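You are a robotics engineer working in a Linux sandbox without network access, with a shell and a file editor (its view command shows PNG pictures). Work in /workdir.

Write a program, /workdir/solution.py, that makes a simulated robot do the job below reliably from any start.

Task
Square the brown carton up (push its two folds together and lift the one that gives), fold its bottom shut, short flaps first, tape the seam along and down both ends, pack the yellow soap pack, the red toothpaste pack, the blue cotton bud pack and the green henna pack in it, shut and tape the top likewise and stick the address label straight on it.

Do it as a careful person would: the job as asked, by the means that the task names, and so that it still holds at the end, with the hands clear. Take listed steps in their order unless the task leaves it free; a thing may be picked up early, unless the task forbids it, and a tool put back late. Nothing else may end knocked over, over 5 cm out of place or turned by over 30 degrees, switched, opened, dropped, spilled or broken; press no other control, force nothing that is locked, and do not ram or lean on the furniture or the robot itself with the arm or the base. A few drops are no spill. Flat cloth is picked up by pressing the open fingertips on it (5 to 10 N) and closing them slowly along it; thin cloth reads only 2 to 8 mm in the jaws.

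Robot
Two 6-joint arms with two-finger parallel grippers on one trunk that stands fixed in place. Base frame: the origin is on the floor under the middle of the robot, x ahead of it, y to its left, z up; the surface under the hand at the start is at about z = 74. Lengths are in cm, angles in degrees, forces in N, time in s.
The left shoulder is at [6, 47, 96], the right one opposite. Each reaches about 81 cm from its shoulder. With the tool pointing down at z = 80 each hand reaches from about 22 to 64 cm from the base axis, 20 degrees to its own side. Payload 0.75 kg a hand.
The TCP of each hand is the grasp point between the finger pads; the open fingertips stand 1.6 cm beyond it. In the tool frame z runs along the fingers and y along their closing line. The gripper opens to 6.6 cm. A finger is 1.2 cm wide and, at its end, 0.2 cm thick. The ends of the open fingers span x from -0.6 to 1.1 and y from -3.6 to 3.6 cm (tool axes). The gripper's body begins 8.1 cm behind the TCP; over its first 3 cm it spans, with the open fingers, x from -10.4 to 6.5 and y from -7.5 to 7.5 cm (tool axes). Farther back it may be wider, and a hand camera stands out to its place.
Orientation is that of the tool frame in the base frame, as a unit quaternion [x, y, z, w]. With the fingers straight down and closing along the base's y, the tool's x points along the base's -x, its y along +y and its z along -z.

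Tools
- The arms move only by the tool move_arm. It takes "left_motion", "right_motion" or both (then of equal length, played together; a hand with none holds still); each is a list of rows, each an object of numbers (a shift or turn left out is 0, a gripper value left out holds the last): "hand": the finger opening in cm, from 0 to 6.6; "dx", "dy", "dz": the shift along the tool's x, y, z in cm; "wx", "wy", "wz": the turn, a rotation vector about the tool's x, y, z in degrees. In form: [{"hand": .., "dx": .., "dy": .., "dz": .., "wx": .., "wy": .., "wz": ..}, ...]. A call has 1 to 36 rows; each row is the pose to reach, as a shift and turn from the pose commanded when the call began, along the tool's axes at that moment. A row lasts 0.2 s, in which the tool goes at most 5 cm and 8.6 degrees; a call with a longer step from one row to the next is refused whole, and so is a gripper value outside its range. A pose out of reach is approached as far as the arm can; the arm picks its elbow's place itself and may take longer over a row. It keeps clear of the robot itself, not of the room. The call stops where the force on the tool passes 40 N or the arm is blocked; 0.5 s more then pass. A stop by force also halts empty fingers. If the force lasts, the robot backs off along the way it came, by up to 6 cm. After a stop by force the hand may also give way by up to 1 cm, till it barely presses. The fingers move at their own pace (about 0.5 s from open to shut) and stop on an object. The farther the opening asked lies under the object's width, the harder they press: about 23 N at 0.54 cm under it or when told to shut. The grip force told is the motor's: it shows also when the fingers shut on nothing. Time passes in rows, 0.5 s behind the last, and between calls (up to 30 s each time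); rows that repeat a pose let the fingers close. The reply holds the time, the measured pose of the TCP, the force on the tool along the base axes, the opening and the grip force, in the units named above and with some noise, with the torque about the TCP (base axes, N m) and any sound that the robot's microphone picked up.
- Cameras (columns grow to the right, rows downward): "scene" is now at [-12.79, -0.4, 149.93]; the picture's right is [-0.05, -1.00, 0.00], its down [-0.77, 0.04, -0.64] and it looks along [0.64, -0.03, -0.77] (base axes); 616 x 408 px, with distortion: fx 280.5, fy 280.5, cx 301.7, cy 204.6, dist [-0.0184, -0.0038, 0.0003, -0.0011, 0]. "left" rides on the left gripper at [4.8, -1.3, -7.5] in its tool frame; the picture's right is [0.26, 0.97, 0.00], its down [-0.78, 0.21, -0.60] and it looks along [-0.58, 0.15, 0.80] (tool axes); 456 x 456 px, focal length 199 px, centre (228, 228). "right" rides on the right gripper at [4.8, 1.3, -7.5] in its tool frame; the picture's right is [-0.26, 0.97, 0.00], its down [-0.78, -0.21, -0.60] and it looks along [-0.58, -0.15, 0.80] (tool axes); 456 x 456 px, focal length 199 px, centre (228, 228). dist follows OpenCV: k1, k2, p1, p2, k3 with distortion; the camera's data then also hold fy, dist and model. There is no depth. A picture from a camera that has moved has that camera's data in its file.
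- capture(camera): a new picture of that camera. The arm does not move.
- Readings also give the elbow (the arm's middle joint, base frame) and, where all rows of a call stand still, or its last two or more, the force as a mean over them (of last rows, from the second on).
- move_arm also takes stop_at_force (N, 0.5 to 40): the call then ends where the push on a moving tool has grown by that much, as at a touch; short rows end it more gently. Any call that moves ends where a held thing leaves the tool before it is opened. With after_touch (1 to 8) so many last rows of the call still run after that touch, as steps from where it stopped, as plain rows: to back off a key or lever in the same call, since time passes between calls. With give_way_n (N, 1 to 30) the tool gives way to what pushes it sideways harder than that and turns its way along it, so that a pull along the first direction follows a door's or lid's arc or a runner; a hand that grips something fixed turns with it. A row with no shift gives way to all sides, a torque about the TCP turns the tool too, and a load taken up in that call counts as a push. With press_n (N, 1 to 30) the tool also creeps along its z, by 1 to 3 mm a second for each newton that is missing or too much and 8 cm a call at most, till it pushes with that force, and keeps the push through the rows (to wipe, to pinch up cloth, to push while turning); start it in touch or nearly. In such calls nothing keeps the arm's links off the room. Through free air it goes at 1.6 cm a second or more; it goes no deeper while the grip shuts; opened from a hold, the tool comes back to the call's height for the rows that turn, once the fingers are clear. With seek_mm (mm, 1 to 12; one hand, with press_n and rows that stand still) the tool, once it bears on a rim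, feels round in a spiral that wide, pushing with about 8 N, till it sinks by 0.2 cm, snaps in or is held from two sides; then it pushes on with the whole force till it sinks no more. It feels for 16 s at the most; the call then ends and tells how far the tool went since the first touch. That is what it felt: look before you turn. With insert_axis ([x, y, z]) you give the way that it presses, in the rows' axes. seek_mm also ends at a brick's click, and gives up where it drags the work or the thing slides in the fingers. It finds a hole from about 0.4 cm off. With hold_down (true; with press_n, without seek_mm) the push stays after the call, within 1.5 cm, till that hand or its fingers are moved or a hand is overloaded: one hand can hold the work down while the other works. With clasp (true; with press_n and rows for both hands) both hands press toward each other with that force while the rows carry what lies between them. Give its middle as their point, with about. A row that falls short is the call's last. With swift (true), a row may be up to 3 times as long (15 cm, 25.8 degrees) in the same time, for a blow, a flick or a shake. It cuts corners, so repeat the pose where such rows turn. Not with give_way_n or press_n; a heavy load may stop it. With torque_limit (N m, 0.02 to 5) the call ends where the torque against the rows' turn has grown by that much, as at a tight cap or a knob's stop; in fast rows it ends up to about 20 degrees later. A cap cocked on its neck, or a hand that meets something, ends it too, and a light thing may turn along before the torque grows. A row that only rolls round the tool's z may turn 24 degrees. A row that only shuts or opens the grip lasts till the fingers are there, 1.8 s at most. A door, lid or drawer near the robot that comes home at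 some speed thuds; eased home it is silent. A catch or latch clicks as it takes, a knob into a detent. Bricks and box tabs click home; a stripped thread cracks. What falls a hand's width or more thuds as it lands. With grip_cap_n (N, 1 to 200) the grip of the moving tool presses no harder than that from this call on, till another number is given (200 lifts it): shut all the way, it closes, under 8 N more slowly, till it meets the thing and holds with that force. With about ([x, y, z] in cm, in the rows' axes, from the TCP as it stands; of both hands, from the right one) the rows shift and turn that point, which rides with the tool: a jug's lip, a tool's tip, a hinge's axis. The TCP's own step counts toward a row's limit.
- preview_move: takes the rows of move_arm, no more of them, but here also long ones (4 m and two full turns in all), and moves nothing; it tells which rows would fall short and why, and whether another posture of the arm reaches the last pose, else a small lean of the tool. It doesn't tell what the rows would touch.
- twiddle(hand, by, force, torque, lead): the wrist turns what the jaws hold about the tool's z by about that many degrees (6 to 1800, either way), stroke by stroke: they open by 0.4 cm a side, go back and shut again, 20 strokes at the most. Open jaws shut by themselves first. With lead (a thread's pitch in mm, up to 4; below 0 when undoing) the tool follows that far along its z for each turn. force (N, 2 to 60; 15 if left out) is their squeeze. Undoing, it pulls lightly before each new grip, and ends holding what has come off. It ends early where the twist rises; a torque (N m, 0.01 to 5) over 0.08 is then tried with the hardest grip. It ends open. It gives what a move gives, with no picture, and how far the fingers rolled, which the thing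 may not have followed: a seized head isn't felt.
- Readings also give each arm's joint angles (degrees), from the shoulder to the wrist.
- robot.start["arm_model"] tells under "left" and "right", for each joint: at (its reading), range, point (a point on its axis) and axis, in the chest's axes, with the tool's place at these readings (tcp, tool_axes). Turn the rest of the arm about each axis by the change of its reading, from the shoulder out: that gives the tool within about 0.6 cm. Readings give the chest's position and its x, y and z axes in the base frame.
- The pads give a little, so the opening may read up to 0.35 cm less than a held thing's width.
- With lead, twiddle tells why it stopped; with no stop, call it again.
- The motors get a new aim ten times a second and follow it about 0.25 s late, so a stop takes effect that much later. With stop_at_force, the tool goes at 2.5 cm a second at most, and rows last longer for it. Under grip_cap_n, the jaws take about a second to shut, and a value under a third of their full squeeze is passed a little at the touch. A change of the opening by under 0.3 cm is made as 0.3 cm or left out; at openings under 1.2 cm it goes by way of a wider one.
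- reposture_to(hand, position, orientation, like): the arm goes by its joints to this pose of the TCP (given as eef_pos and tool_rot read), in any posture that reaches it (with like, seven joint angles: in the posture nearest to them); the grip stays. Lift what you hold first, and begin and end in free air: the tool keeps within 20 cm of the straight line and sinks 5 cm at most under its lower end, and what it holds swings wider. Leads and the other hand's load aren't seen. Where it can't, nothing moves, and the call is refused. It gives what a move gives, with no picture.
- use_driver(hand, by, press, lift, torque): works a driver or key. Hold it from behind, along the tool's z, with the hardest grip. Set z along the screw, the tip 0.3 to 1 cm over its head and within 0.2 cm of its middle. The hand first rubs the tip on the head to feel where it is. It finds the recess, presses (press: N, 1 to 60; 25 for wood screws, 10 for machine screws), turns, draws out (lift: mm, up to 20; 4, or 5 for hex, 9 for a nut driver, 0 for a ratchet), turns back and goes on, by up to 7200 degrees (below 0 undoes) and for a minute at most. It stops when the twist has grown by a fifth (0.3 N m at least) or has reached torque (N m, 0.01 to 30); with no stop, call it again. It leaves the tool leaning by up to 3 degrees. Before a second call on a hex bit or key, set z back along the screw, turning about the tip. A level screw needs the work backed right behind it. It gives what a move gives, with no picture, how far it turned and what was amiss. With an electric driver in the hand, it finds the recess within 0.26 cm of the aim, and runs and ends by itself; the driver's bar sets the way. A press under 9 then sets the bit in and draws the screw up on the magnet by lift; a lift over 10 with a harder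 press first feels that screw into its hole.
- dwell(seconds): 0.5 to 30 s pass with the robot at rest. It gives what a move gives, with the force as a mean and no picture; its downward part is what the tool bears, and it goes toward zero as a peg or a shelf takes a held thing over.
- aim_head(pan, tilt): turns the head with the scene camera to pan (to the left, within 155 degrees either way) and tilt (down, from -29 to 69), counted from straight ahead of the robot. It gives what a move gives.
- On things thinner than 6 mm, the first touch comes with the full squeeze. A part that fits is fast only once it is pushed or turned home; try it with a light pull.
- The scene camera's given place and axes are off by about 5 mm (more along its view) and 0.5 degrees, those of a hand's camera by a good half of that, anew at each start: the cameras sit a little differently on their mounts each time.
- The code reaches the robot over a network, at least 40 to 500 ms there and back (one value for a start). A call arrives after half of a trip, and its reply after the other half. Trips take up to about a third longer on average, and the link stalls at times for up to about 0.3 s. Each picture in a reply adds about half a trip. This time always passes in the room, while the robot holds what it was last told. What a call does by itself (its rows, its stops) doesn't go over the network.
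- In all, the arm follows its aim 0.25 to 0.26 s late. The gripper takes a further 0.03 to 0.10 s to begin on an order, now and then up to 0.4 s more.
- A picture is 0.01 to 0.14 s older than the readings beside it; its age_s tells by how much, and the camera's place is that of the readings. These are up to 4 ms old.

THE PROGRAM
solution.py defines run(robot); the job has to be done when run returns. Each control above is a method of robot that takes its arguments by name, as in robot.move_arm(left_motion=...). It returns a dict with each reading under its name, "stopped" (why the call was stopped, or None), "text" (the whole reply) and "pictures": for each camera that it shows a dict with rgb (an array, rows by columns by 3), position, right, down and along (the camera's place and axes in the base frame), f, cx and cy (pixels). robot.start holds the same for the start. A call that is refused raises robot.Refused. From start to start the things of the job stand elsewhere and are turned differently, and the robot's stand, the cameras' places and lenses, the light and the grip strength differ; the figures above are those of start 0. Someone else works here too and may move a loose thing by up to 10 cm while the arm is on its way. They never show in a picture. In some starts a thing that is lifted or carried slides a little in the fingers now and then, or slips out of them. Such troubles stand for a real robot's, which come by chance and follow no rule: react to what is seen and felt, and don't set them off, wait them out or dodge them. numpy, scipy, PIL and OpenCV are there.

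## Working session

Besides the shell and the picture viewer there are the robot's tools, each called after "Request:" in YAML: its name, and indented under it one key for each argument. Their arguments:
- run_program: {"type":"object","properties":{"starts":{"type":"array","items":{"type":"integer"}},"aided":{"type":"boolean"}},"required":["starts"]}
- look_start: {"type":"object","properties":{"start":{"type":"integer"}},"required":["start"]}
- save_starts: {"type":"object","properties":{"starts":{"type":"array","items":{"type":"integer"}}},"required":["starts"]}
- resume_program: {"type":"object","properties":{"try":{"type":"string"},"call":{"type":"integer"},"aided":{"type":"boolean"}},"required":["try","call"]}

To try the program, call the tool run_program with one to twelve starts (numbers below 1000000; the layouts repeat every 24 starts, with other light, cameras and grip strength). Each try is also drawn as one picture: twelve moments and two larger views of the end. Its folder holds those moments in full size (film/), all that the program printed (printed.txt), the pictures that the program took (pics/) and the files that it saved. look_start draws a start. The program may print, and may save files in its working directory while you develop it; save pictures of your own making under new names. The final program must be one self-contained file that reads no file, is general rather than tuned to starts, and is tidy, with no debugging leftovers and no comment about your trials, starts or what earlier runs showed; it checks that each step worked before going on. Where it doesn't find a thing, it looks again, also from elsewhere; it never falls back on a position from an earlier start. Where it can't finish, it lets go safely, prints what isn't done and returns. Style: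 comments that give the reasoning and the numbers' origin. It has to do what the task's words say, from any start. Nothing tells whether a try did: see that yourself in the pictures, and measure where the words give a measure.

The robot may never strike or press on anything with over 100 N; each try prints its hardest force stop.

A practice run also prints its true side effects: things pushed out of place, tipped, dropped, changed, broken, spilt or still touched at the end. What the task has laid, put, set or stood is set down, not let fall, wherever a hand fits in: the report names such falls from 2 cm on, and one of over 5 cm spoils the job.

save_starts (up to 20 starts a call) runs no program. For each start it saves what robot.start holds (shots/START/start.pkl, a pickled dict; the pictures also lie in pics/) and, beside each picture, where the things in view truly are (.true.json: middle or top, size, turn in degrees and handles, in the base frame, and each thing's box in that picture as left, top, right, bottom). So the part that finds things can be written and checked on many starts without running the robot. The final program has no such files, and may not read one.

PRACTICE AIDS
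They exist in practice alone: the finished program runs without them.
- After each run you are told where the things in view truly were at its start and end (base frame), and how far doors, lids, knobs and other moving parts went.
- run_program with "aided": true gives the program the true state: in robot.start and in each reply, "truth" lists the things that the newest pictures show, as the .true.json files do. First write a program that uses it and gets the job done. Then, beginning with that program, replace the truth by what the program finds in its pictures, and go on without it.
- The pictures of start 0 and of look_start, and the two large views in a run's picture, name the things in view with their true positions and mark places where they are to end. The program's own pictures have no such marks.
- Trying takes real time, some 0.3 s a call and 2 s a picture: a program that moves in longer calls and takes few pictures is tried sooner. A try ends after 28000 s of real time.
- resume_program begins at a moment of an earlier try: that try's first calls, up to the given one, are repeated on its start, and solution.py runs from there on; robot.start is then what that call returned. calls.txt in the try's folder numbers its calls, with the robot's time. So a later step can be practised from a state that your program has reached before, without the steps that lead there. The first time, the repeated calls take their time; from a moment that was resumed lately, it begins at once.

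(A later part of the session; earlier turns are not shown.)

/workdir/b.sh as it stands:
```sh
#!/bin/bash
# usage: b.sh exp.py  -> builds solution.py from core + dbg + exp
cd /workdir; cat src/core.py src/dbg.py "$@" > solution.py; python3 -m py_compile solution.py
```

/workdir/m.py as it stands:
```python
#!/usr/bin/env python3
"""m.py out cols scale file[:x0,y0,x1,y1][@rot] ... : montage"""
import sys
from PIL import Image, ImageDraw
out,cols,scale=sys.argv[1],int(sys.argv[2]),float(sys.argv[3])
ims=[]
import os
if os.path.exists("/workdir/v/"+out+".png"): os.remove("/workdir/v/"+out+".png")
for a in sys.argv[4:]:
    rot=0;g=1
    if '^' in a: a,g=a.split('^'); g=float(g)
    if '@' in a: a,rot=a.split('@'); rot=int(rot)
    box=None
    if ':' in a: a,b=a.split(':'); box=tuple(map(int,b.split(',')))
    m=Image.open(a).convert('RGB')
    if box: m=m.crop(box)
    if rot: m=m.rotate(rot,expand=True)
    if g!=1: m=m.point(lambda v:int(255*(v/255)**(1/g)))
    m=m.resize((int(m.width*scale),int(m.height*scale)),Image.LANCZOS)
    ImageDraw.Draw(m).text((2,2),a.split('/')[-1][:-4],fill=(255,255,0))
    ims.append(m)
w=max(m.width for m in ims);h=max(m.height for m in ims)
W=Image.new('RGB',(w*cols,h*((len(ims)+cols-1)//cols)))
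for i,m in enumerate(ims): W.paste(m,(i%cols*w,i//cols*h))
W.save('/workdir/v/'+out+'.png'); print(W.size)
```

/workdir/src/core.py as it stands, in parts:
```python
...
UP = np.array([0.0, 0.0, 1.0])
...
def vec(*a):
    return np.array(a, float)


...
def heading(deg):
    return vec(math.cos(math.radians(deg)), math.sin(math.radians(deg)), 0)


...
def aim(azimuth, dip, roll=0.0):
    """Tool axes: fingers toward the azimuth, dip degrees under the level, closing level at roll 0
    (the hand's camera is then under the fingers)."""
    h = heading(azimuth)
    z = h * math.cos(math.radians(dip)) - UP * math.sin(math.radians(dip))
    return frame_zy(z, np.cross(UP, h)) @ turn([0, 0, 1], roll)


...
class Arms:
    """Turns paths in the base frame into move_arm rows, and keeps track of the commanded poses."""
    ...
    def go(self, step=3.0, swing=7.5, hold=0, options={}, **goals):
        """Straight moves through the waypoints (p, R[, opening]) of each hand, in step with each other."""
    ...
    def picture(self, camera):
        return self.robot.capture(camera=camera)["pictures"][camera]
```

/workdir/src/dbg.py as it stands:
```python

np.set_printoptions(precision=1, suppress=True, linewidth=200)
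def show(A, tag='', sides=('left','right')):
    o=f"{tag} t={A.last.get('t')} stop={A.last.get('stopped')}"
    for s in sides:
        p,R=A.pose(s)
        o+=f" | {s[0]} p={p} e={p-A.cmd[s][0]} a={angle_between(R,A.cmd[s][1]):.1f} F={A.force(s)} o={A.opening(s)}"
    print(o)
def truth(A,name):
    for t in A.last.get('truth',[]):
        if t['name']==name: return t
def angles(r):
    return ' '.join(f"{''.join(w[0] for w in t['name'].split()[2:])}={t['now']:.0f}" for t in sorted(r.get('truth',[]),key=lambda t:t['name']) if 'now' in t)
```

View /workdir/v/a.png

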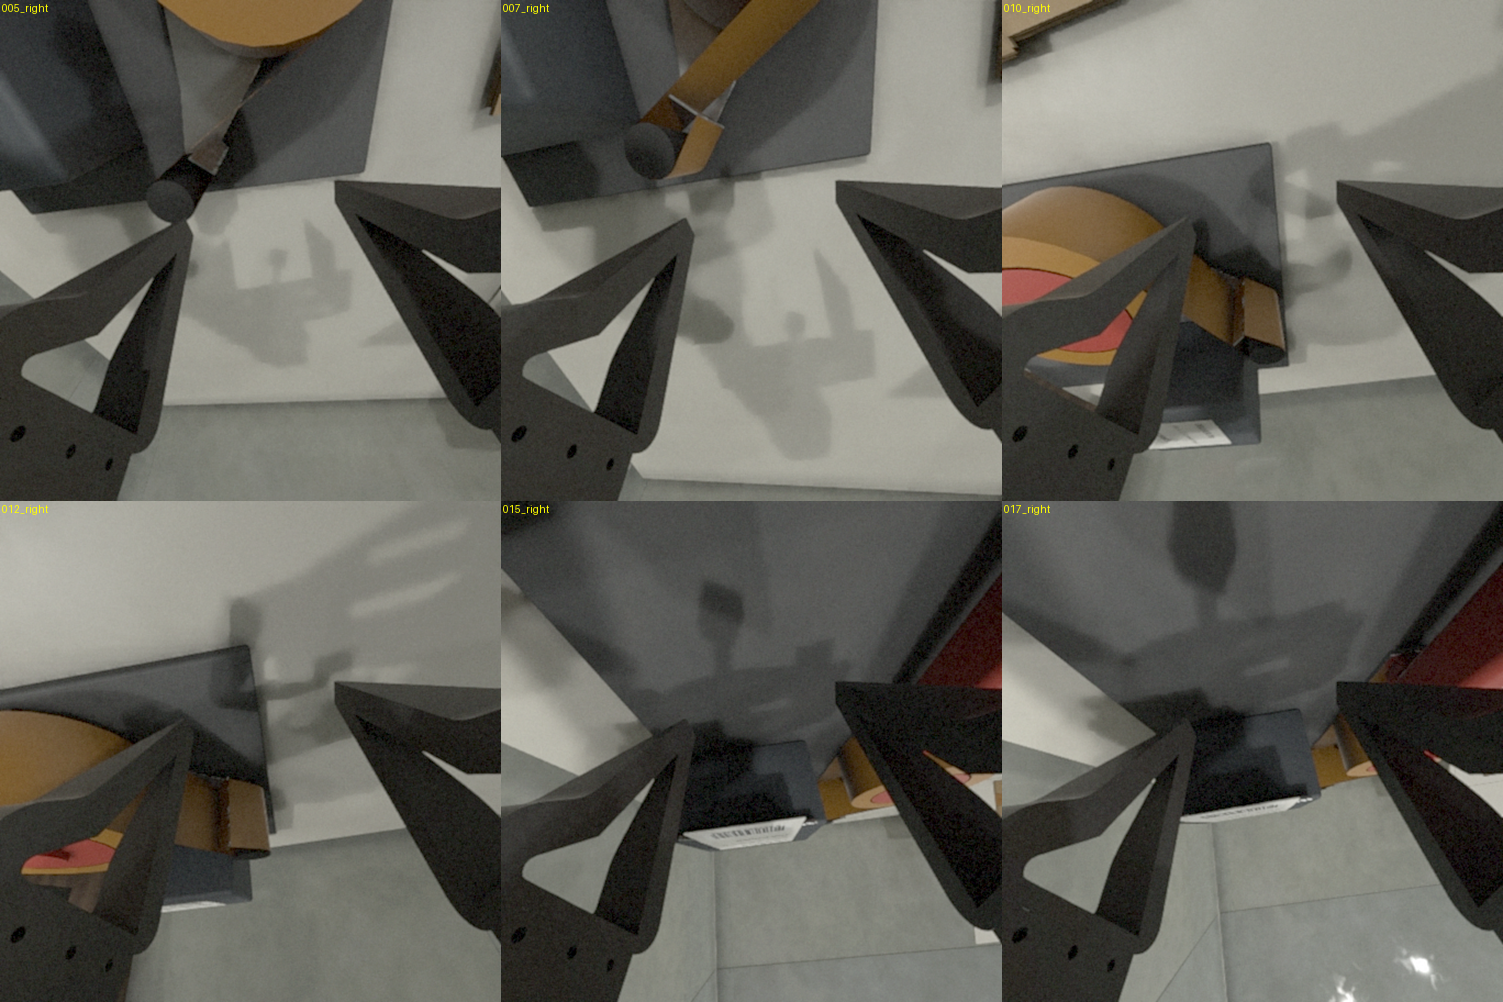

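View /workdir/runs/005_start0/film.png

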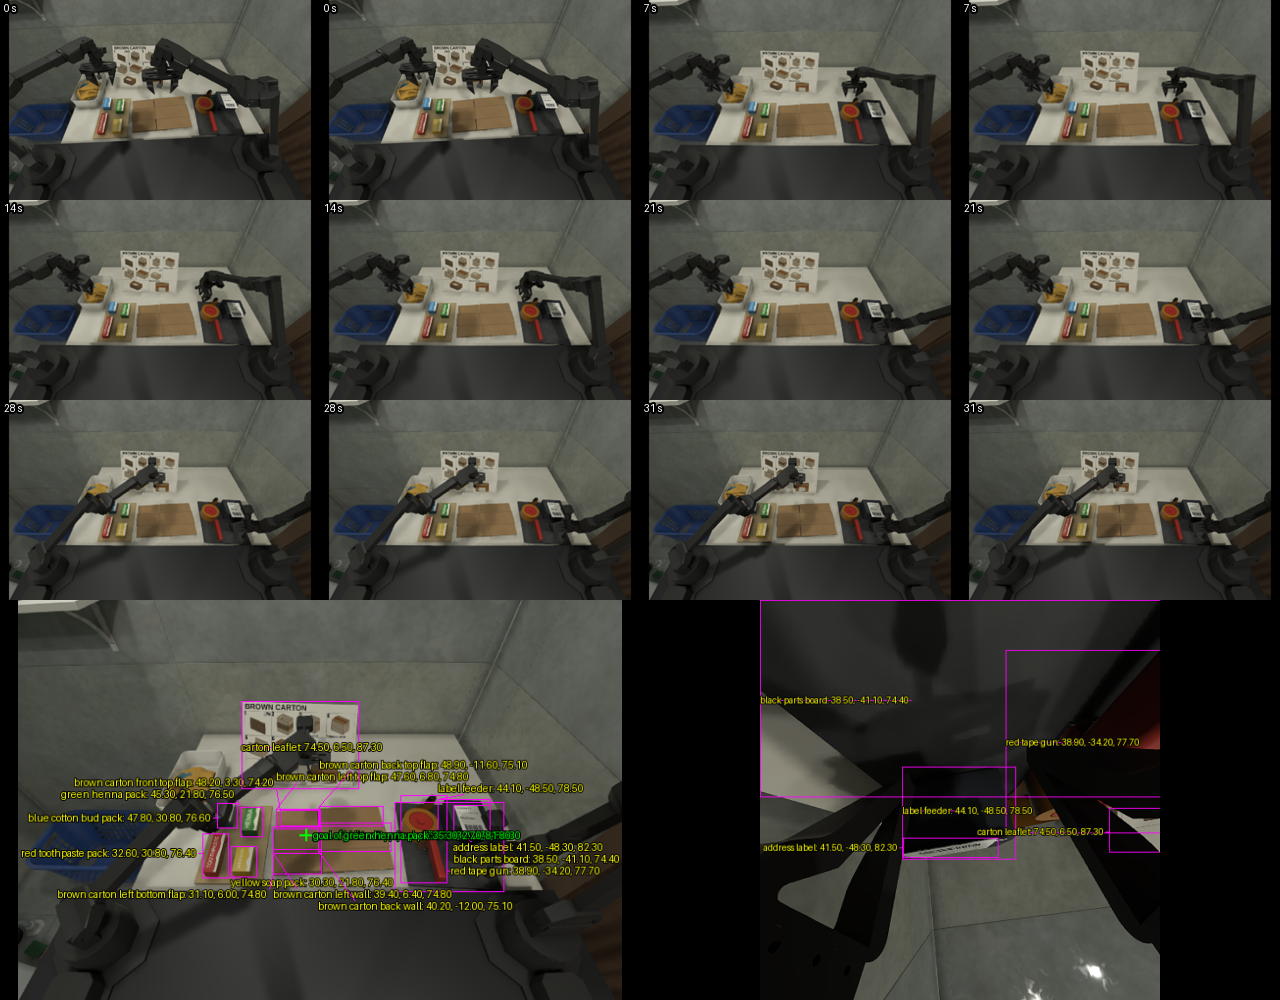

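```bash
cd /workdir; cat > exp/e2.py <<'E'
def T(A,name='brown carton'):
    r=A.robot.capture(camera='scene'); A.tr=r['truth']
    return {t['name']:t for t in r['truth']}
def run(robot):
    A=Arms(robot)
    tr={t['name']:t for t in robot.start['truth']}
    robot.aim_head(pan=0,tilt=48)
    A.go(left=((35,12,100),aim(-90,90),0),right=((35,-12,100),aim(0,90,0),0))
    A.picture('left');A.picture('right')
    A.go(left=((35,4,100),aim(-90,75),6.6),right=((35,-12,100),aim(0,90,0),6.6))
    A.picture('left'); show(A)
    c=tr['brown carton']; u=heading(c['yaw']); v=np.cross(UP,u); az=c['yaw']
    a=vec(*c['centre'])-11*u; a[2]=74; b=a+22*u
    RL=aim(az,70); RR=aim(az+180,70)
    def tip(p,R): return p-1.6*R[:,2]
    A.go(left=[(tip(a-1.5*u+12*UP,RL),RL),(tip(a-1.2*u+0.5*UP,RL),RL)],right=[(tip(b+17*u+12*UP,RR),RR),(tip(b+16.5*u+0.6*UP,RR),RR)])
    show(A); A.picture('left');A.picture('right'); t=T(A)
    for th in (0,5,10,20,35,50,70,90):
        c_=b+15*(math.cos(math.radians(th))*u+math.sin(math.radians(th))*UP)
        A.go(step=0.7,left=(tip(a-0.2*u+0.5*UP,RL),RL),right=(tip(c_+0.5*UP*(th<20)-1.0*UP*(th>=20),RR),RR))
        show(A,f'th={th}'); print('   ',angles(A.last))
        if th in(10,35,90): t=T(A); print(angles({'truth':A.tr}))
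    A.go(step=1,right=(A.cmd['right'][0]+8*u,RR))
    t=T(A); print(angles({'truth':A.tr}))
    A.last=robot.dwell(seconds=10)
    t=T(A); print(angles({'truth':A.tr}))
E
./b.sh exp/e2.py
```

```text
(no output)
```

Request:
run_program:
  starts: [2]
  aided: true

```text
start 2: the program ran to its end; ended at 40 s after 25 calls; force stops 0; side effects: none; picture: runs/006_start2/film.png
truly, at the start (base frame, cm): brown carton middle [42.7, 1.5, 74.2], turned -90.0 degrees; yellow soap pack middle [35.3, 21.8, 76.4], turned 0.0 degrees; brown carton inside top [38.5, 1.5, 81.8], turned -90.0 degrees; red toothpaste pack middle [37.6, 30.8, 76.4], turned 0.0 degrees; blue cotton bud pack middle [52.8, 30.8, 76.6], turned 0.0 degrees; green henna pack middle [50.3, 21.8, 76.5], turned 0.0 degrees; address label middle [47.3, -48.0, 82.3], turned -90.0 degrees; beige parts board middle [43.8, 25.8, 74.4], turned -90.0 degrees; brown carton back bottom flap middle [34.1, -13.5, 75.1], turned to 0.0 degrees (shut 90.0, open 0.0); brown carton back wall middle [42.7, -13.5, 75.1], turned to 178.0 degrees (shut 90.0, open 0.0); brown carton front bottom flap middle [34.1, 1.5, 74.2], turned to 0.0 degrees (shut 90.0, open 0.0); brown carton left bottom flap middle [34.5, 5.0, 74.8], turned to 0.0 degrees (shut 90.0, open 0.0); brown carton left wall middle [42.7, 5.0, 74.8], turned to 2.0 degrees (shut 90.0, open 0.0); brown carton back top flap middle [51.4, -13.5, 75.1], turned to 0.0 degrees (shut 90.0, open 0.0); brown carton front top flap middle [51.4, 1.5, 74.2], turned to 0.0 degrees (shut 90.0, open 0.0); brown carton left top flap middle [51.0, 5.0, 74.8], turned to 0.0 degrees (shut 90.0, open 0.0)
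truly, at the end (base frame, cm): brown carton middle [42.8, 1.6, 74.2], turned -90.0 degrees; yellow soap pack middle [35.3, 21.8, 76.4], turned 0.0 degrees; brown carton inside top [38.6, 1.6, 81.8], turned -90.0 degrees; red toothpaste pack middle [37.6, 30.8, 76.4], turned 0.0 degrees; blue cotton bud pack middle [52.8, 30.8, 76.6], turned 0.0 degrees; green henna pack middle [50.3, 21.8, 76.5], turned 0.0 degrees; address label middle [47.3, -48.0, 82.3], turned -90.0 degrees; brown carton left wall middle [42.9, 5.1, 74.8], turned to 2.0 degrees (shut 90.0, open 0.0); brown carton left bottom flap middle [34.6, 5.1, 74.8], turned to 0.0 degrees (shut 90.0, open 0.0); brown carton left top flap middle [51.1, 5.0, 74.8], turned to 0.0 degrees (shut 90.0, open 0.0); beige parts board middle [43.8, 25.8, 74.4], turned -90.0 degrees; brown carton back wall middle [42.7, -13.4, 75.1], turned to 178.0 degrees (shut 90.0, open 0.0); brown carton front bottom flap middle [34.2, 1.6, 74.2], turned to 0.0 degrees (shut 90.0, open 0.0); brown carton front top flap middle [51.5, 1.5, 74.2], turned to 0.0 degrees (shut 90.0, open 0.0); brown carton right top flap middle [50.9, -17.0, 74.4], turned to -0.0 degrees (shut 90.0, open 0.0); brown carton back bottom flap middle [34.1, -13.4, 75.1], turned to 0.0 degrees (shut 90.0, open 0.0)
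truly, parts that move: brown carton back bottom flap turns from 90 (shut) to 0 (open) degrees: 0 at the start, 0 to 0 on the way, 0 at the end; brown carton back wall turns from 90 (shut) to 0 (open) degrees: 178 at the start, 178 to 178 on the way, 178 at the end; brown carton front bottom flap turns from 90 (shut) to 0 (open) degrees: 0 at the start, 0 to 0 on the way, 0 at the end; brown carton left bottom flap turns from 90 (shut) to 0 (open) degrees: 0 at the start, 0 to 0 on the way, 0 at the end; brown carton left wall turns from 90 (shut) to 0 (open) degrees: 2 at the start, 2 to 2 on the way, 2 at the end; brown carton back top flap turns from 90 (shut) to 0 (open) degrees: 0 at the start, 0 to 0 on the way, 0 at the end; brown carton front top flap turns from 90 (shut) to 0 (open) degrees: 0 at the start, 0 to 0 on the way, 0 at the end; brown carton left top flap turns from 90 (shut) to 0 (open) degrees: 0 at the start, 0 to 0 on the way, 0 at the end
 t=6.5 stop=None | l p=[35.   4.5 99.8] e=[-0.   0.5 -0.2] a=1.0 F=[-8.6 11.4 -3.4] o=6.6 | r p=[ 35.  -11.9  99.4] e=[ 0.   0.1 -0.6] a=0.7 F=[11.6 13.9  3.5] o=6.6
 t=10.9 stop=None | l p=[43.1 14.2 76.4] e=[0.4 0.  0.4] a=0.8 F=[ 2.  -1.   4.4] o=6.6 | r p=[ 42.5 -24.6  77.4] e=[-0.2  2.   1.3] a=5.2 F=[-4.4  3.6 16.9] o=6.6
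th=0 t=13.2 stop=None | l p=[43.  13.8 76.2] e=[0.3 0.6 0.2] a=0.7 F=[-11.    8.2   4.3] o=6.6 | r p=[ 42.5 -24.   76.8] e=[-0.2  1.   0.8] a=3.4 F=[-7.2 -0.6  9.9] o=6.6
    bbf=0 bw=178 lbf=0 ltf=0 lw=2 rbf=-0 rw=2
th=5 t=14.3 stop=None | l p=[43.  13.8 76.2] e=[0.3 0.5 0.2] a=0.6 F=[-9.4  9.8  5.2] o=6.6 | r p=[ 42.4 -24.4  77.2] e=[-0.4  0.6 -0.1] a=1.8 F=[ 0.5  2.3 -3.8] o=6.6
    bbf=0 bw=178 lbf=0 ltf=0 lw=2 rbf=-0 rw=2
th=10 t=15.4 stop=None | l p=[43.  13.7 76.2] e=[0.3 0.5 0.2] a=0.6 F=[-9.4  8.4  5.9] o=6.6 | r p=[ 42.2 -24.6  77.9] e=[-0.5  0.2 -0.7] a=1.0 F=[ 4.   2.  -7.8] o=6.6
    bbf=0 bw=178 lbf=0 ltf=0 lw=2 rbf=-0 rw=2
bbf=0 bw=178 lbf=0 ltf=0 lw=2 rbf=-0 rw=2
th=20 t=16.8 stop=None | l p=[43.  13.7 76.2] e=[0.3 0.4 0.2] a=0.6 F=[-9.1  7.6  6.7] o=6.6 | r p=[ 42.2 -24.3  78.7] e=[-0.5 -0.2 -0.9] a=1.4 F=[ 0.   0.1 -9.3] o=6.6
    bbf=0 bw=178 lbf=0 ltf=0 lw=2 rbf=-0 rw=2
th=35 t=18.8 stop=None | l p=[43.  13.7 76.2] e=[0.3 0.4 0.2] a=0.6 F=[-7.8  8.   5.4] o=6.6 | r p=[ 42.2 -22.4  82.3] e=[-0.5 -0.1 -0.8] a=1.4 F=[-0.5 -0.7 -8.8] o=6.6
    bbf=0 bw=178 lbf=0 ltf=0 lw=2 rbf=-0 rw=2
bbf=0 bw=178 lbf=0 ltf=0 lw=2 rbf=-0 rw=2
th=50 t=21.0 stop=None | l p=[43.  13.6 76.2] e=[0.3 0.4 0.2] a=0.6 F=[-5.9  6.9  6.1] o=6.6 | r p=[ 42.3 -19.8  84.9] e=[-0.4 -0.2 -1.1] a=1.4 F=[ 0.   0.9 -8.8] o=6.6
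    bbf=0 bw=178 fbf=0 lbf=0 ltf=0 lw=2 rbf=-0 rw=2
th=70 t=23.3 stop=None | l p=[43.  13.6 76.2] e=[0.3 0.4 0.2] a=0.6 F=[-5.7  5.1  4.8] o=6.6 | r p=[ 42.5 -15.2  88.7] e=[-0.2 -0.   0.1] a=0.4 F=[-9.4 -7.4 -1.6] o=6.6
    bbf=0 bw=178 fbf=0 ftf=0 lbf=0 ltf=0 lw=2 rw=2
th=90 t=25.6 stop=None | l p=[43.  13.6 76.2] e=[0.3 0.3 0.1] a=0.6 F=[-5.5  4.6  5.2] o=6.6 | r p=[ 42.7 -10.2  89.7] e=[-0.  -0.2  0.2] a=0.3 F=[-11.5 -10.6  -1.5] o=6.6
    bbf=0 bw=178 fbf=0 ftf=0 lbf=0 ltf=0 lw=2 rw=2
bbf=0 bw=178 fbf=0 ftf=0 lbf=0 ltf=0 lw=2 rw=2
bw=178 fbf=0 ftf=0 lbf=0 ltf=0 lw=2 rbf=-0 rw=2
bw=178 fbf=0 ftf=0 lbf=0 ltf=0 lw=2 rbf=-0 rw=2
```

```bash
cd /workdir; cd runs/006_start2/pics; ls *.png | tr '\n' ' '; L=($(ls *_left.png)); R=($(ls *_right.png)); /workdir/m.py a 3 1.0 ${L[1]}@180^1.8 ${R[1]}@180^1.8 ${L[2]}@180^1.8 ${L[3]}^1.5 ${R[2]}^1.5 $(ls *_scene.png | sed -n 2p):200,130,428,358^1.5
```

```text
000_left.png 000_right.png 000_scene.png 003_left.png 004_right.png 007_left.png 010_left.png 011_right.png 012_scene.png 016_scene.png 019_scene.png 024_scene.png 026_scene.png 029_scene.png (1368, 912)
```

View /workdir/v/a.png

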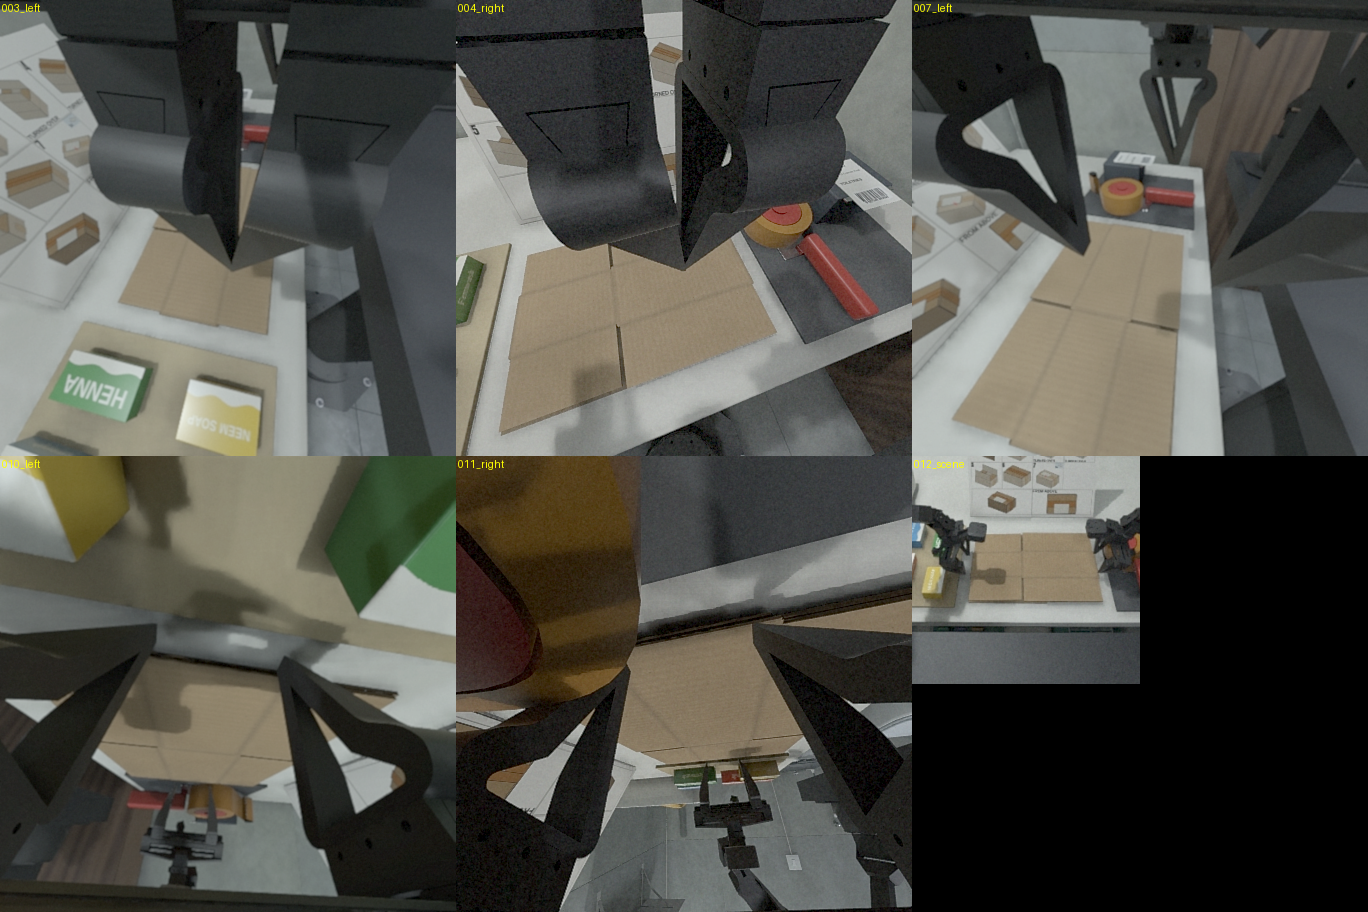

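```bash
cd /workdir; cat > exp/e2.py <<'E'
def T(A):
    r=A.robot.capture(camera='scene'); A.tr=r['truth']; print('   pic:',angles(r))
def sd(t): return math.sin(math.radians(t))
def cd(t): return math.cos(math.radians(t))
def run(robot):
    A=Arms(robot)
    tr={t['name']:t for t in robot.start['truth']}
    robot.aim_head(pan=0,tilt=48)
    c=tr['brown carton']; u=heading(c['yaw']); v=np.cross(UP,u); az=c['yaw']
    a=vec(*c['centre'])-11*u; a[2]=74; b=a+22*u
    RL=aim(az,70); RR=aim(az+180,90)
    def tip(p,R): return p-1.6*R[:,2]
    A.go(left=[(tip(a-1.5*u+12*UP,RL),RL),(tip(a-1.2*u+0.2*UP,RL),RL)],right=[(tip(b+16.3*u+12*UP,RR),RR),(tip(b+16.3*u+0.0*UP,RR),RR)])
    show(A)
    A.go(step=0.5,left=(tip(a+0.3*u+0.1*UP,RL),RL),right=(tip(b+14*u+0.1*UP,RR),RR))
    show(A); print('   ',angles(A.last))
    for th in (5,10,20,35,50):
        c_=b+15*(cd(th)*u+sd(th)*UP)
        RL=aim(az,70 if th<35 else 60)
        A.go(step=0.7,left=(tip(a+0.3*u+0.1*UP,RL),RL),right=(tip(c_-(1.0 if th<20 else 0.3)*u-0.5*UP*(th>=20),RR),RR))
        show(A,f'th={th}'); print('   ',angles(A.last))
        if th in(10,50): T(A)
    A.go(step=1,right=(tip(b+16*u+8*UP,RR),RR))
    T(A)
    A.last=robot.dwell(seconds=10)
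    T(A)
E
./b.sh exp/e2.py
```

```text
(no output)
```

Request:
run_program:
  starts: [2]
  aided: true

```text
start 2: the program ran to its end; ended at 29 s after 14 calls; force stops 0; side effects: none; picture: runs/007_start2/film.png
truly, at the start (base frame, cm): brown carton middle [42.7, 1.5, 74.2], turned -90.0 degrees; yellow soap pack middle [35.3, 21.8, 76.4], turned 0.0 degrees; brown carton inside top [38.5, 1.5, 81.8], turned -90.0 degrees; red toothpaste pack middle [37.6, 30.8, 76.4], turned 0.0 degrees; blue cotton bud pack middle [52.8, 30.8, 76.6], turned 0.0 degrees; green henna pack middle [50.3, 21.8, 76.5], turned 0.0 degrees; address label middle [47.3, -48.0, 82.3], turned -90.0 degrees; beige parts board middle [43.8, 25.8, 74.4], turned -90.0 degrees; brown carton back bottom flap middle [34.1, -13.5, 75.1], turned to 0.0 degrees (shut 90.0, open 0.0); brown carton back wall middle [42.7, -13.5, 75.1], turned to 178.0 degrees (shut 90.0, open 0.0); brown carton front bottom flap middle [34.1, 1.5, 74.2], turned to 0.0 degrees (shut 90.0, open 0.0); brown carton left bottom flap middle [34.5, 5.0, 74.8], turned to 0.0 degrees (shut 90.0, open 0.0); brown carton left wall middle [42.7, 5.0, 74.8], turned to 2.0 degrees (shut 90.0, open 0.0); brown carton back top flap middle [51.4, -13.5, 75.1], turned to 0.0 degrees (shut 90.0, open 0.0); brown carton front top flap middle [51.4, 1.5, 74.2], turned to 0.0 degrees (shut 90.0, open 0.0); brown carton left top flap middle [51.0, 5.0, 74.8], turned to 0.0 degrees (shut 90.0, open 0.0)
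truly, at the end (base frame, cm): brown carton middle [43.9, 1.3, 74.2], turned -92.0 degrees; yellow soap pack middle [35.3, 21.8, 76.4], turned 0.0 degrees; brown carton inside top [39.7, 1.4, 81.9], turned -92.0 degrees; red toothpaste pack middle [37.6, 30.8, 76.4], turned 0.0 degrees; blue cotton bud pack middle [52.8, 30.8, 76.6], turned 0.0 degrees; green henna pack middle [50.3, 21.8, 76.5], turned 0.0 degrees; address label middle [47.3, -48.0, 82.3], turned -90.0 degrees; brown carton left wall middle [44.1, 4.8, 74.8], turned to 2.0 degrees (shut 90.0, open 0.0); red tape gun middle [43.7, -34.2, 77.7], turned 0.0 degrees; brown carton left bottom flap middle [35.8, 5.1, 74.8], turned to 0.1 degrees (shut 90.0, open 0.0); brown carton right wall middle [43.3, -17.2, 74.4], turned to 2.0 degrees (shut 90.0, open 0.0); beige parts board middle [43.8, 25.8, 74.4], turned -90.0 degrees; brown carton left top flap middle [52.3, 4.5, 74.8], turned to 0.1 degrees (shut 90.0, open 0.0); brown carton right bottom flap middle [35.1, -16.9, 74.5], turned to 0.1 degrees (shut 90.0, open 0.0); brown carton back wall middle [43.4, -13.7, 75.1], turned to 178.0 degrees (shut 90.0, open 0.0); brown carton front bottom flap middle [35.3, 1.6, 74.2], turned to -0.0 degrees (shut 90.0, open 0.0)
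truly, parts that move: brown carton back bottom flap turns from 90 (shut) to 0 (open) degrees: 0 at the start, 0 to 0.3 on the way, 0.3 at the end; brown carton back wall turns from 90 (shut) to 0 (open) degrees: 178 at the start, 178 to 178 on the way, 178 at the end; brown carton front bottom flap turns from 90 (shut) to 0 (open) degrees: 0 at the start, 0 to 0 on the way, -0 at the end; brown carton left bottom flap turns from 90 (shut) to 0 (open) degrees: 0 at the start, 0 to 0.1 on the way, 0.1 at the end; brown carton left wall turns from 90 (shut) to 0 (open) degrees: 2 at the start, 2 to 2 on the way, 2 at the end; brown carton back top flap turns from 90 (shut) to 0 (open) degrees: 0 at the start, 0 to 0 on the way, 0 at the end; brown carton front top flap turns from 90 (shut) to 0 (open) degrees: 0 at the start, 0 to 0.1 on the way, 0.1 at the end; brown carton left top flap turns from 90 (shut) to 0 (open) degrees: 0 at the start, 0 to 0.1 on the way, 0.1 at the end
 t=5.3 stop=None | l p=[43.2 14.4 76.4] e=[0.5 0.1 0.7] a=0.4 F=[ 1.7 -1.1  4.2] o=6.6 | r p=[ 42.9 -25.4  76.2] e=[0.2 0.4 0.6] a=0.7 F=[-0.8  1.2  5.5] o=6.6
 t=7.0 stop=None | l p=[43.3 14.2 76.1] e=[0.6 1.4 0.5] a=1.8 F=[-17.8  19.4  19.3] o=6.6 | r p=[ 42.8 -24.2  75.9] e=[ 0.1 -0.8  0.2] a=0.5 F=[-11.  -11.4   2.9] o=6.6
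    bbf=0 btf=0 bw=178 fbf=0 lbf=0 ltf=0 lw=2
th=5 t=8.1 stop=None | l p=[43.3 14.1 76.1] e=[0.6 1.4 0.5] a=1.6 F=[-15.9  18.2  18.4] o=6.6 | r p=[ 42.3 -24.2  76. ] e=[-0.4 -0.7 -1. ] a=1.7 F=[-1.4 -4.8 -7.8] o=6.6
    bbf=0 btf=0 bw=178 fbf=0 lbf=0 ltf=0 lw=2
th=10 t=9.2 stop=None | l p=[43.4 14.1 76.1] e=[0.7 1.4 0.5] a=1.6 F=[-14.9  17.   18. ] o=6.6 | r p=[ 42.3 -24.1  77.1] e=[-0.4 -0.9 -1.1] a=2.0 F=[-1.2 -4.  -9.4] o=6.6
    bbf=0 btf=0 bw=178 fbf=0 lbf=0 ltf=0 lw=2
   pic: bbf=0 btf=0 bw=178 fbf=0 lbf=0 ltf=0 lw=2
th=20 t=10.9 stop=None | l p=[43.4 14.1 76.1] e=[0.7 1.3 0.5] a=1.6 F=[-14.4  16.8  17.5] o=6.6 | r p=[ 42.3 -24.   79.1] e=[-0.4 -0.7 -1.1] a=1.8 F=[-0.6 -3.5 -9.3] o=6.6
    bbf=0 btf=0 bw=178 fbf=0 lbf=0 ltf=0 lw=2
th=35 t=12.8 stop=None | l p=[44.6 14.2 76.3] e=[1.9 1.2 0.8] a=2.2 F=[ 6.3  4.8 10.8] o=6.6 | r p=[ 43.3 -23.8  82.4] e=[ 0.6 -2.3 -1.3] a=2.3 F=[  0.6 -10.2  -6.6] o=6.6
    bbf=0 btf=0 bw=178 fbf=0 lbf=0 ltf=0 lw=2
th=50 t=14.7 stop=None | l p=[45.2 14.9 76.3] e=[2.5 1.9 0.8] a=3.1 F=[ 5.8  8.4 11.9] o=6.6 | r p=[ 44.1 -22.4  85.4] e=[ 1.4 -3.5 -1.2] a=2.6 F=[ -0.3 -14.4  -4.9] o=6.6
    bbf=0 btf=0 bw=178 fbf=0 lbf=0 ltf=0 lw=2
   pic: bbf=0 btf=0 bw=178 fbf=0 lbf=0 ltf=0 lw=2
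   pic: bbf=0 bw=178 fbf=-0 ftf=0 lbf=0 ltf=0 lw=2
   pic: bbf=0 bw=178 fbf=-0 ftf=0 lbf=0 ltf=0 lw=2
```

```bash
cd /workdir; cd runs/007_start2/pics; S=($(ls *_scene.png)); /workdir/m.py a 3 2.2 ${S[1]}:200,130,428,300^1.3 ${S[2]}:200,130,428,300^1.3 ${S[3]}:200,130,428,300^1.3
```

```text
(1503, 374)
```

View /workdir/v/a.png

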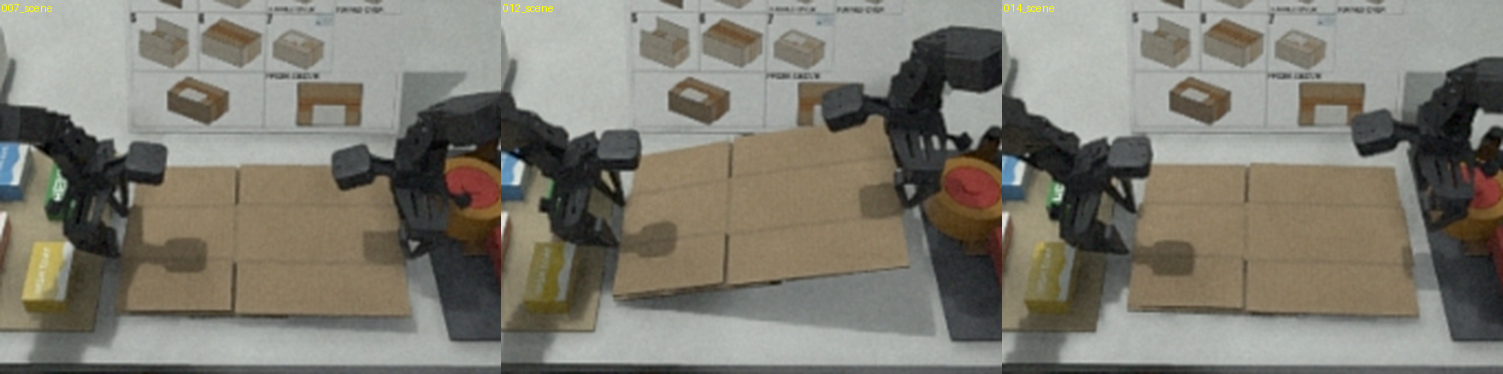

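```bash
cd /workdir; cat >> src/dbg.py <<'E'
def sd(t): return math.sin(math.radians(t))
def cd(t): return math.cos(math.radians(t))
def tip(p,R): return p-1.6*R[:,2]
def TT(A): return {t['name']:t for t in A.last['truth']}
def wall(A):
    t=TT(A); o=''
    for n in ('left wall','right wall','back wall'):
        if 'brown carton '+n in t: x=t['brown carton '+n]; o+=f" {n[0]}w={x['now']} @{x['centre']}"
    return o
E
cat > exp/e2.py <<'E'
def run(robot):
    A=Arms(robot)
    robot.aim_head(pan=0,tilt=48)
    A.go(left=((35,30,100),aim(-60,70)),right=((35,-30,100),aim(60,70)))
    for dip in (50,70):
        r=robot.capture(camera='scene'); tr={t['name']:t for t in r['truth']}
        c=tr['brown carton left wall']; v=-vec(*c['axis']); u=np.cross(v,UP); az=math.degrees(math.atan2(u[1],u[0]))
        a=vec(*c['pivot'])-15*u; a[2]=74; b=a+22*u
        RL=aim(az,dip); RR=aim(az+180,dip)
        A.go(left=[(tip(a-1.5*u+12*UP,RL),RL),(tip(a-1.5*u+0.2*UP,RL),RL)],right=[(tip(b+16.5*u+12*UP,RR),RR),(tip(b+16.5*u+0.2*UP,RR),RR)])
        show(A)
        for d in (0,1,1.7,2.4,3.0):
            s=A.go(step=0.5,left=(tip(a+d*u+0.1*UP,RL),RL),right=(tip(b+(15-d)*u+(0.4+d*.4)*UP,RR),RR))
            show(A,f'd={d}'); print('   ',wall(A))
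            if d==0: A.picture('left'); A.picture('right')
            if s: break
        A.picture('scene')
        A.go(step=0.5,left=(tip(a-1.5*u+0.2*UP,RL),RL),right=(tip(b+16.5*u+1*UP,RR),RR))
        A.go(left=(tip(a-1.5*u+12*UP,RL),RL),right=(tip(b+16.5*u+12*UP,RR),RR))
        print('   ',wall(A))
E
./b.sh exp/e2.py
```

```text
(no output)
```

Request:
run_program:
  starts: [3]
  aided: true

```text
start 3: the program ran to its end; ended at 23 s after 22 calls; force stops 2, the hardest at 40 N; side effects: none; picture: runs/008_start3/film.png
truly, at the start (base frame, cm): brown carton middle [43.7, 5.0, 74.2], turned -81.0 degrees; yellow soap pack middle [43.1, 26.2, 76.4], turned 0.0 degrees; brown carton inside top [39.6, 4.3, 81.8], turned -81.0 degrees; red toothpaste pack middle [45.4, 35.1, 76.4], turned 0.0 degrees; blue cotton bud pack middle [60.6, 35.1, 76.6], turned 0.0 degrees; green henna pack middle [58.1, 26.1, 76.5], turned 0.0 degrees; address label middle [55.0, -48.0, 82.3], turned -93.0 degrees; brown carton back bottom flap middle [37.6, -11.2, 75.1], turned to 0.0 degrees (shut 90.0, open 0.0); brown carton back wall middle [46.1, -9.8, 75.1], turned to 178.0 degrees (shut 90.0, open 0.0); brown carton front bottom flap middle [35.2, 3.6, 74.2], turned to 0.0 degrees (shut 90.0, open 0.0); brown carton left bottom flap middle [35.0, 7.2, 74.8], turned to 0.0 degrees (shut 90.0, open 0.0); brown carton left wall middle [43.1, 8.5, 74.8], turned to 2.0 degrees (shut 90.0, open 0.0); beige parts board middle [51.6, 30.1, 74.4], turned -90.0 degrees; brown carton left top flap middle [51.3, 9.8, 74.8], turned to 0.0 degrees (shut 90.0, open 0.0); brown carton back top flap middle [54.6, -8.4, 75.1], turned to 0.0 degrees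 (shut 90.0, open 0.0); red tape gun middle [52.1, -34.0, 77.7], turned -3.0 degrees
truly, at the end (base frame, cm): brown carton middle [43.6, 5.7, 74.2], turned -79.0 degrees; yellow soap pack middle [43.1, 26.1, 76.4], turned 0.0 degrees; brown carton inside top [39.4, 4.9, 81.8], turned -79.0 degrees; red toothpaste pack middle [45.4, 35.1, 76.4], turned 0.0 degrees; blue cotton bud pack middle [60.6, 35.1, 76.6], turned 0.0 degrees; green henna pack middle [58.1, 26.1, 76.5], turned 0.0 degrees; address label middle [55.0, -48.0, 82.3], turned -93.0 degrees; brown carton left wall middle [42.9, 9.1, 74.8], turned to 2.0 degrees (shut 90.0, open 0.0); red tape gun middle [52.1, -34.0, 77.7], turned -3.0 degrees; brown carton right wall middle [47.0, -12.5, 74.4], turned to 2.0 degrees (shut 90.0, open 0.0); brown carton left top flap middle [51.0, 10.6, 74.8], turned to 0.0 degrees (shut 90.0, open 0.0); brown carton left bottom flap middle [34.8, 7.6, 74.8], turned to 0.0 degrees (shut 90.0, open 0.0); brown carton right bottom flap middle [38.9, -14.1, 74.4], turned to -0.0 degrees (shut 90.0, open 0.0); brown carton back wall middle [46.4, -9.1, 75.1], turned to 178.0 degrees (shut 90.0, open 0.0); brown carton right top flap middle [55.1, -11.0, 74.4], turned to -0.0 degrees (shut 90.0, open 0.0); brown carton front top flap middle [52.1, 7.3, 74.2], turned to 0.0 degrees (shut 90.0, open 0.0)
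truly, parts that move: brown carton back bottom flap turns from 90 (shut) to 0 (open) degrees: 0 at the start, 0 to 0 on the way, 0 at the end; brown carton back wall turns from 90 (shut) to 0 (open) degrees: 178 at the start, 178 to 178 on the way, 178 at the end; brown carton front bottom flap turns from 90 (shut) to 0 (open) degrees: 0 at the start, 0 to 0.1 on the way, 0.1 at the end; brown carton left bottom flap turns from 90 (shut) to 0 (open) degrees: 0 at the start, 0 to 0 on the way, 0 at the end; brown carton left wall turns from 90 (shut) to 0 (open) degrees: 2 at the start, 2 to 2 on the way, 2 at the end; brown carton left top flap turns from 90 (shut) to 0 (open) degrees: 0 at the start, 0 to 0 on the way, 0 at the end; brown carton back top flap turns from 90 (shut) to 0 (open) degrees: 0 at the start, 0 to 0 on the way, 0 at the end; brown carton front top flap turns from 90 (shut) to 0 (open) degrees: 0 at the start, 0 to 0 on the way, 0 at the end
 t=6.5 stop=None | l p=[41.6 18.5 76.3] e=[0.1 0.1 0.8] a=0.5 F=[-11.    7.5  18.1] o=6.59 | r p=[ 47.6 -22.7  76. ] e=[-0.6  0.5  0.5] a=0.8 F=[-14.6  -4.9  10.6] o=6.59
d=0 t=7.9 stop=None | l p=[42.7 17.8 76.3] e=[1.  0.8 0.9] a=2.5 F=[-12.8  12.7  18.8] o=6.59 | r p=[ 48.1 -22.4  76. ] e=[ 0.1 -0.7  0.3] a=1.0 F=[-9.7 -9.7 10.5] o=6.59
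     lw=2.0 @[43.1, 8.5, 74.8] bw=178.0 @[46.1, -9.8, 75.1]
d=1 t=9.3 stop=None | l p=[43.1 17.3 76.3] e=[1.2 1.4 0.9] a=2.8 F=[-14.8  17.7  22.6] o=6.59 | r p=[ 48.  -21.3  76.1] e=[ 0.2 -0.6  0. ] a=0.5 F=[-7.9 -6.2  4.6] o=6.59
     lw=2.0 @[42.9, 8.9, 74.8] rw=2.0 @[46.9, -12.7, 74.4] bw=178.0 @[46.2, -9.3, 75.1]
d=1.7 t=10.3 stop=None | l p=[43.5 17.1 76.3] e=[1.4 1.8 1. ] a=2.8 F=[-17.3  22.   24.5] o=6.59 | r p=[ 48.3 -21.6  76. ] e=[ 0.6 -1.6 -0.3] a=1.0 F=[-4.2 -9.4  3.8] o=6.59
     lw=2.0 @[43.2, 8.6, 74.8] rw=2.0 @[46.9, -13.1, 74.4] bw=178.0 @[46.3, -9.6, 75.1]
d=2.4 t=11.3 stop=stopped in row 2 (left hand): the force on the tool passed its limit at 40 N (the readings are from after the stop); the commanded pose is now the measured one | l p=[43.7 17.  76.3] e=[0. 0. 0.] a=0.0 F=[ 0.9 -0.1  1.5] o=6.59 | r p=[ 48.5 -21.8  76.1] e=[0. 0. 0.] a=0.0 F=[-1.7 -1.3  0.6] o=6.59
     lw=2.0 @[43.4, 8.5, 74.8] rw=2.0 @[46.9, -13.3, 74.4] bw=178.0 @[46.3, -9.8, 75.1]
     lw=2.0 @[43.4, 8.5, 74.8] rw=2.0 @[46.9, -13.3, 74.4] bw=178.0 @[46.3, -9.8, 75.1]
 t=16.8 stop=None | l p=[42.2 18.  76.2] e=[0.3 0.  0.5] a=0.5 F=[ 2.1 -1.   5. ] o=6.59 | r p=[ 48.5 -22.8  76.2] e=[ 0.  -0.   0.5] a=0.9 F=[2.2 0.4 3.9] o=6.59
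d=0 t=18.2 stop=None | l p=[42.2 17.9 75.9] e=[0.1 1.4 0.3] a=0.8 F=[-17.9  19.1  18.8] o=6.59 | r p=[ 48.  -21.3  76. ] e=[-0.2 -0.1  0. ] a=0.4 F=[-10.3  -5.7   4.3] o=6.59
     lw=2.0 @[43.1, 8.8, 74.8] rw=2.0 @[47.0, -12.9, 74.4] bw=178.0 @[46.4, -9.4, 75.1]
d=1 t=19.6 stop=stopped in row 3 (left hand): the force on the tool passed its limit at 40 N (the readings are from after the stop); the commanded pose is now the measured one | l p=[42.3 17.8 75.9] e=[0. 0. 0.] a=0.0 F=[ 3.9 -2.9  1.5] o=6.59 | r p=[ 48.  -21.   76.1] e=[0. 0. 0.] a=0.0 F=[-1.   0.8  0.5] o=6.59
     lw=2.0 @[42.9, 9.1, 74.8] rw=2.0 @[47.0, -12.5, 74.4] bw=178.0 @[46.4, -9.1, 75.1]
     lw=2.0 @[42.9, 9.1, 74.8] rw=2.0 @[47.0, -12.5, 74.4] bw=178.0 @[46.4, -9.1, 75.1]
```

```bash
cd /workdir; cd runs/008_start3/pics; L=($(ls *_left.png)); R=($(ls *_right.png)); /workdir/m.py a 2 2.0 ${L[1]}:50,80,406,300@180^1.5 ${R[1]}:50,80,406,300@180^1.5 ${L[2]}:50,80,406,300@180^1.5 ${R[2]}:50,80,406,300@180^1.5
```

```text
(1424, 880)
```

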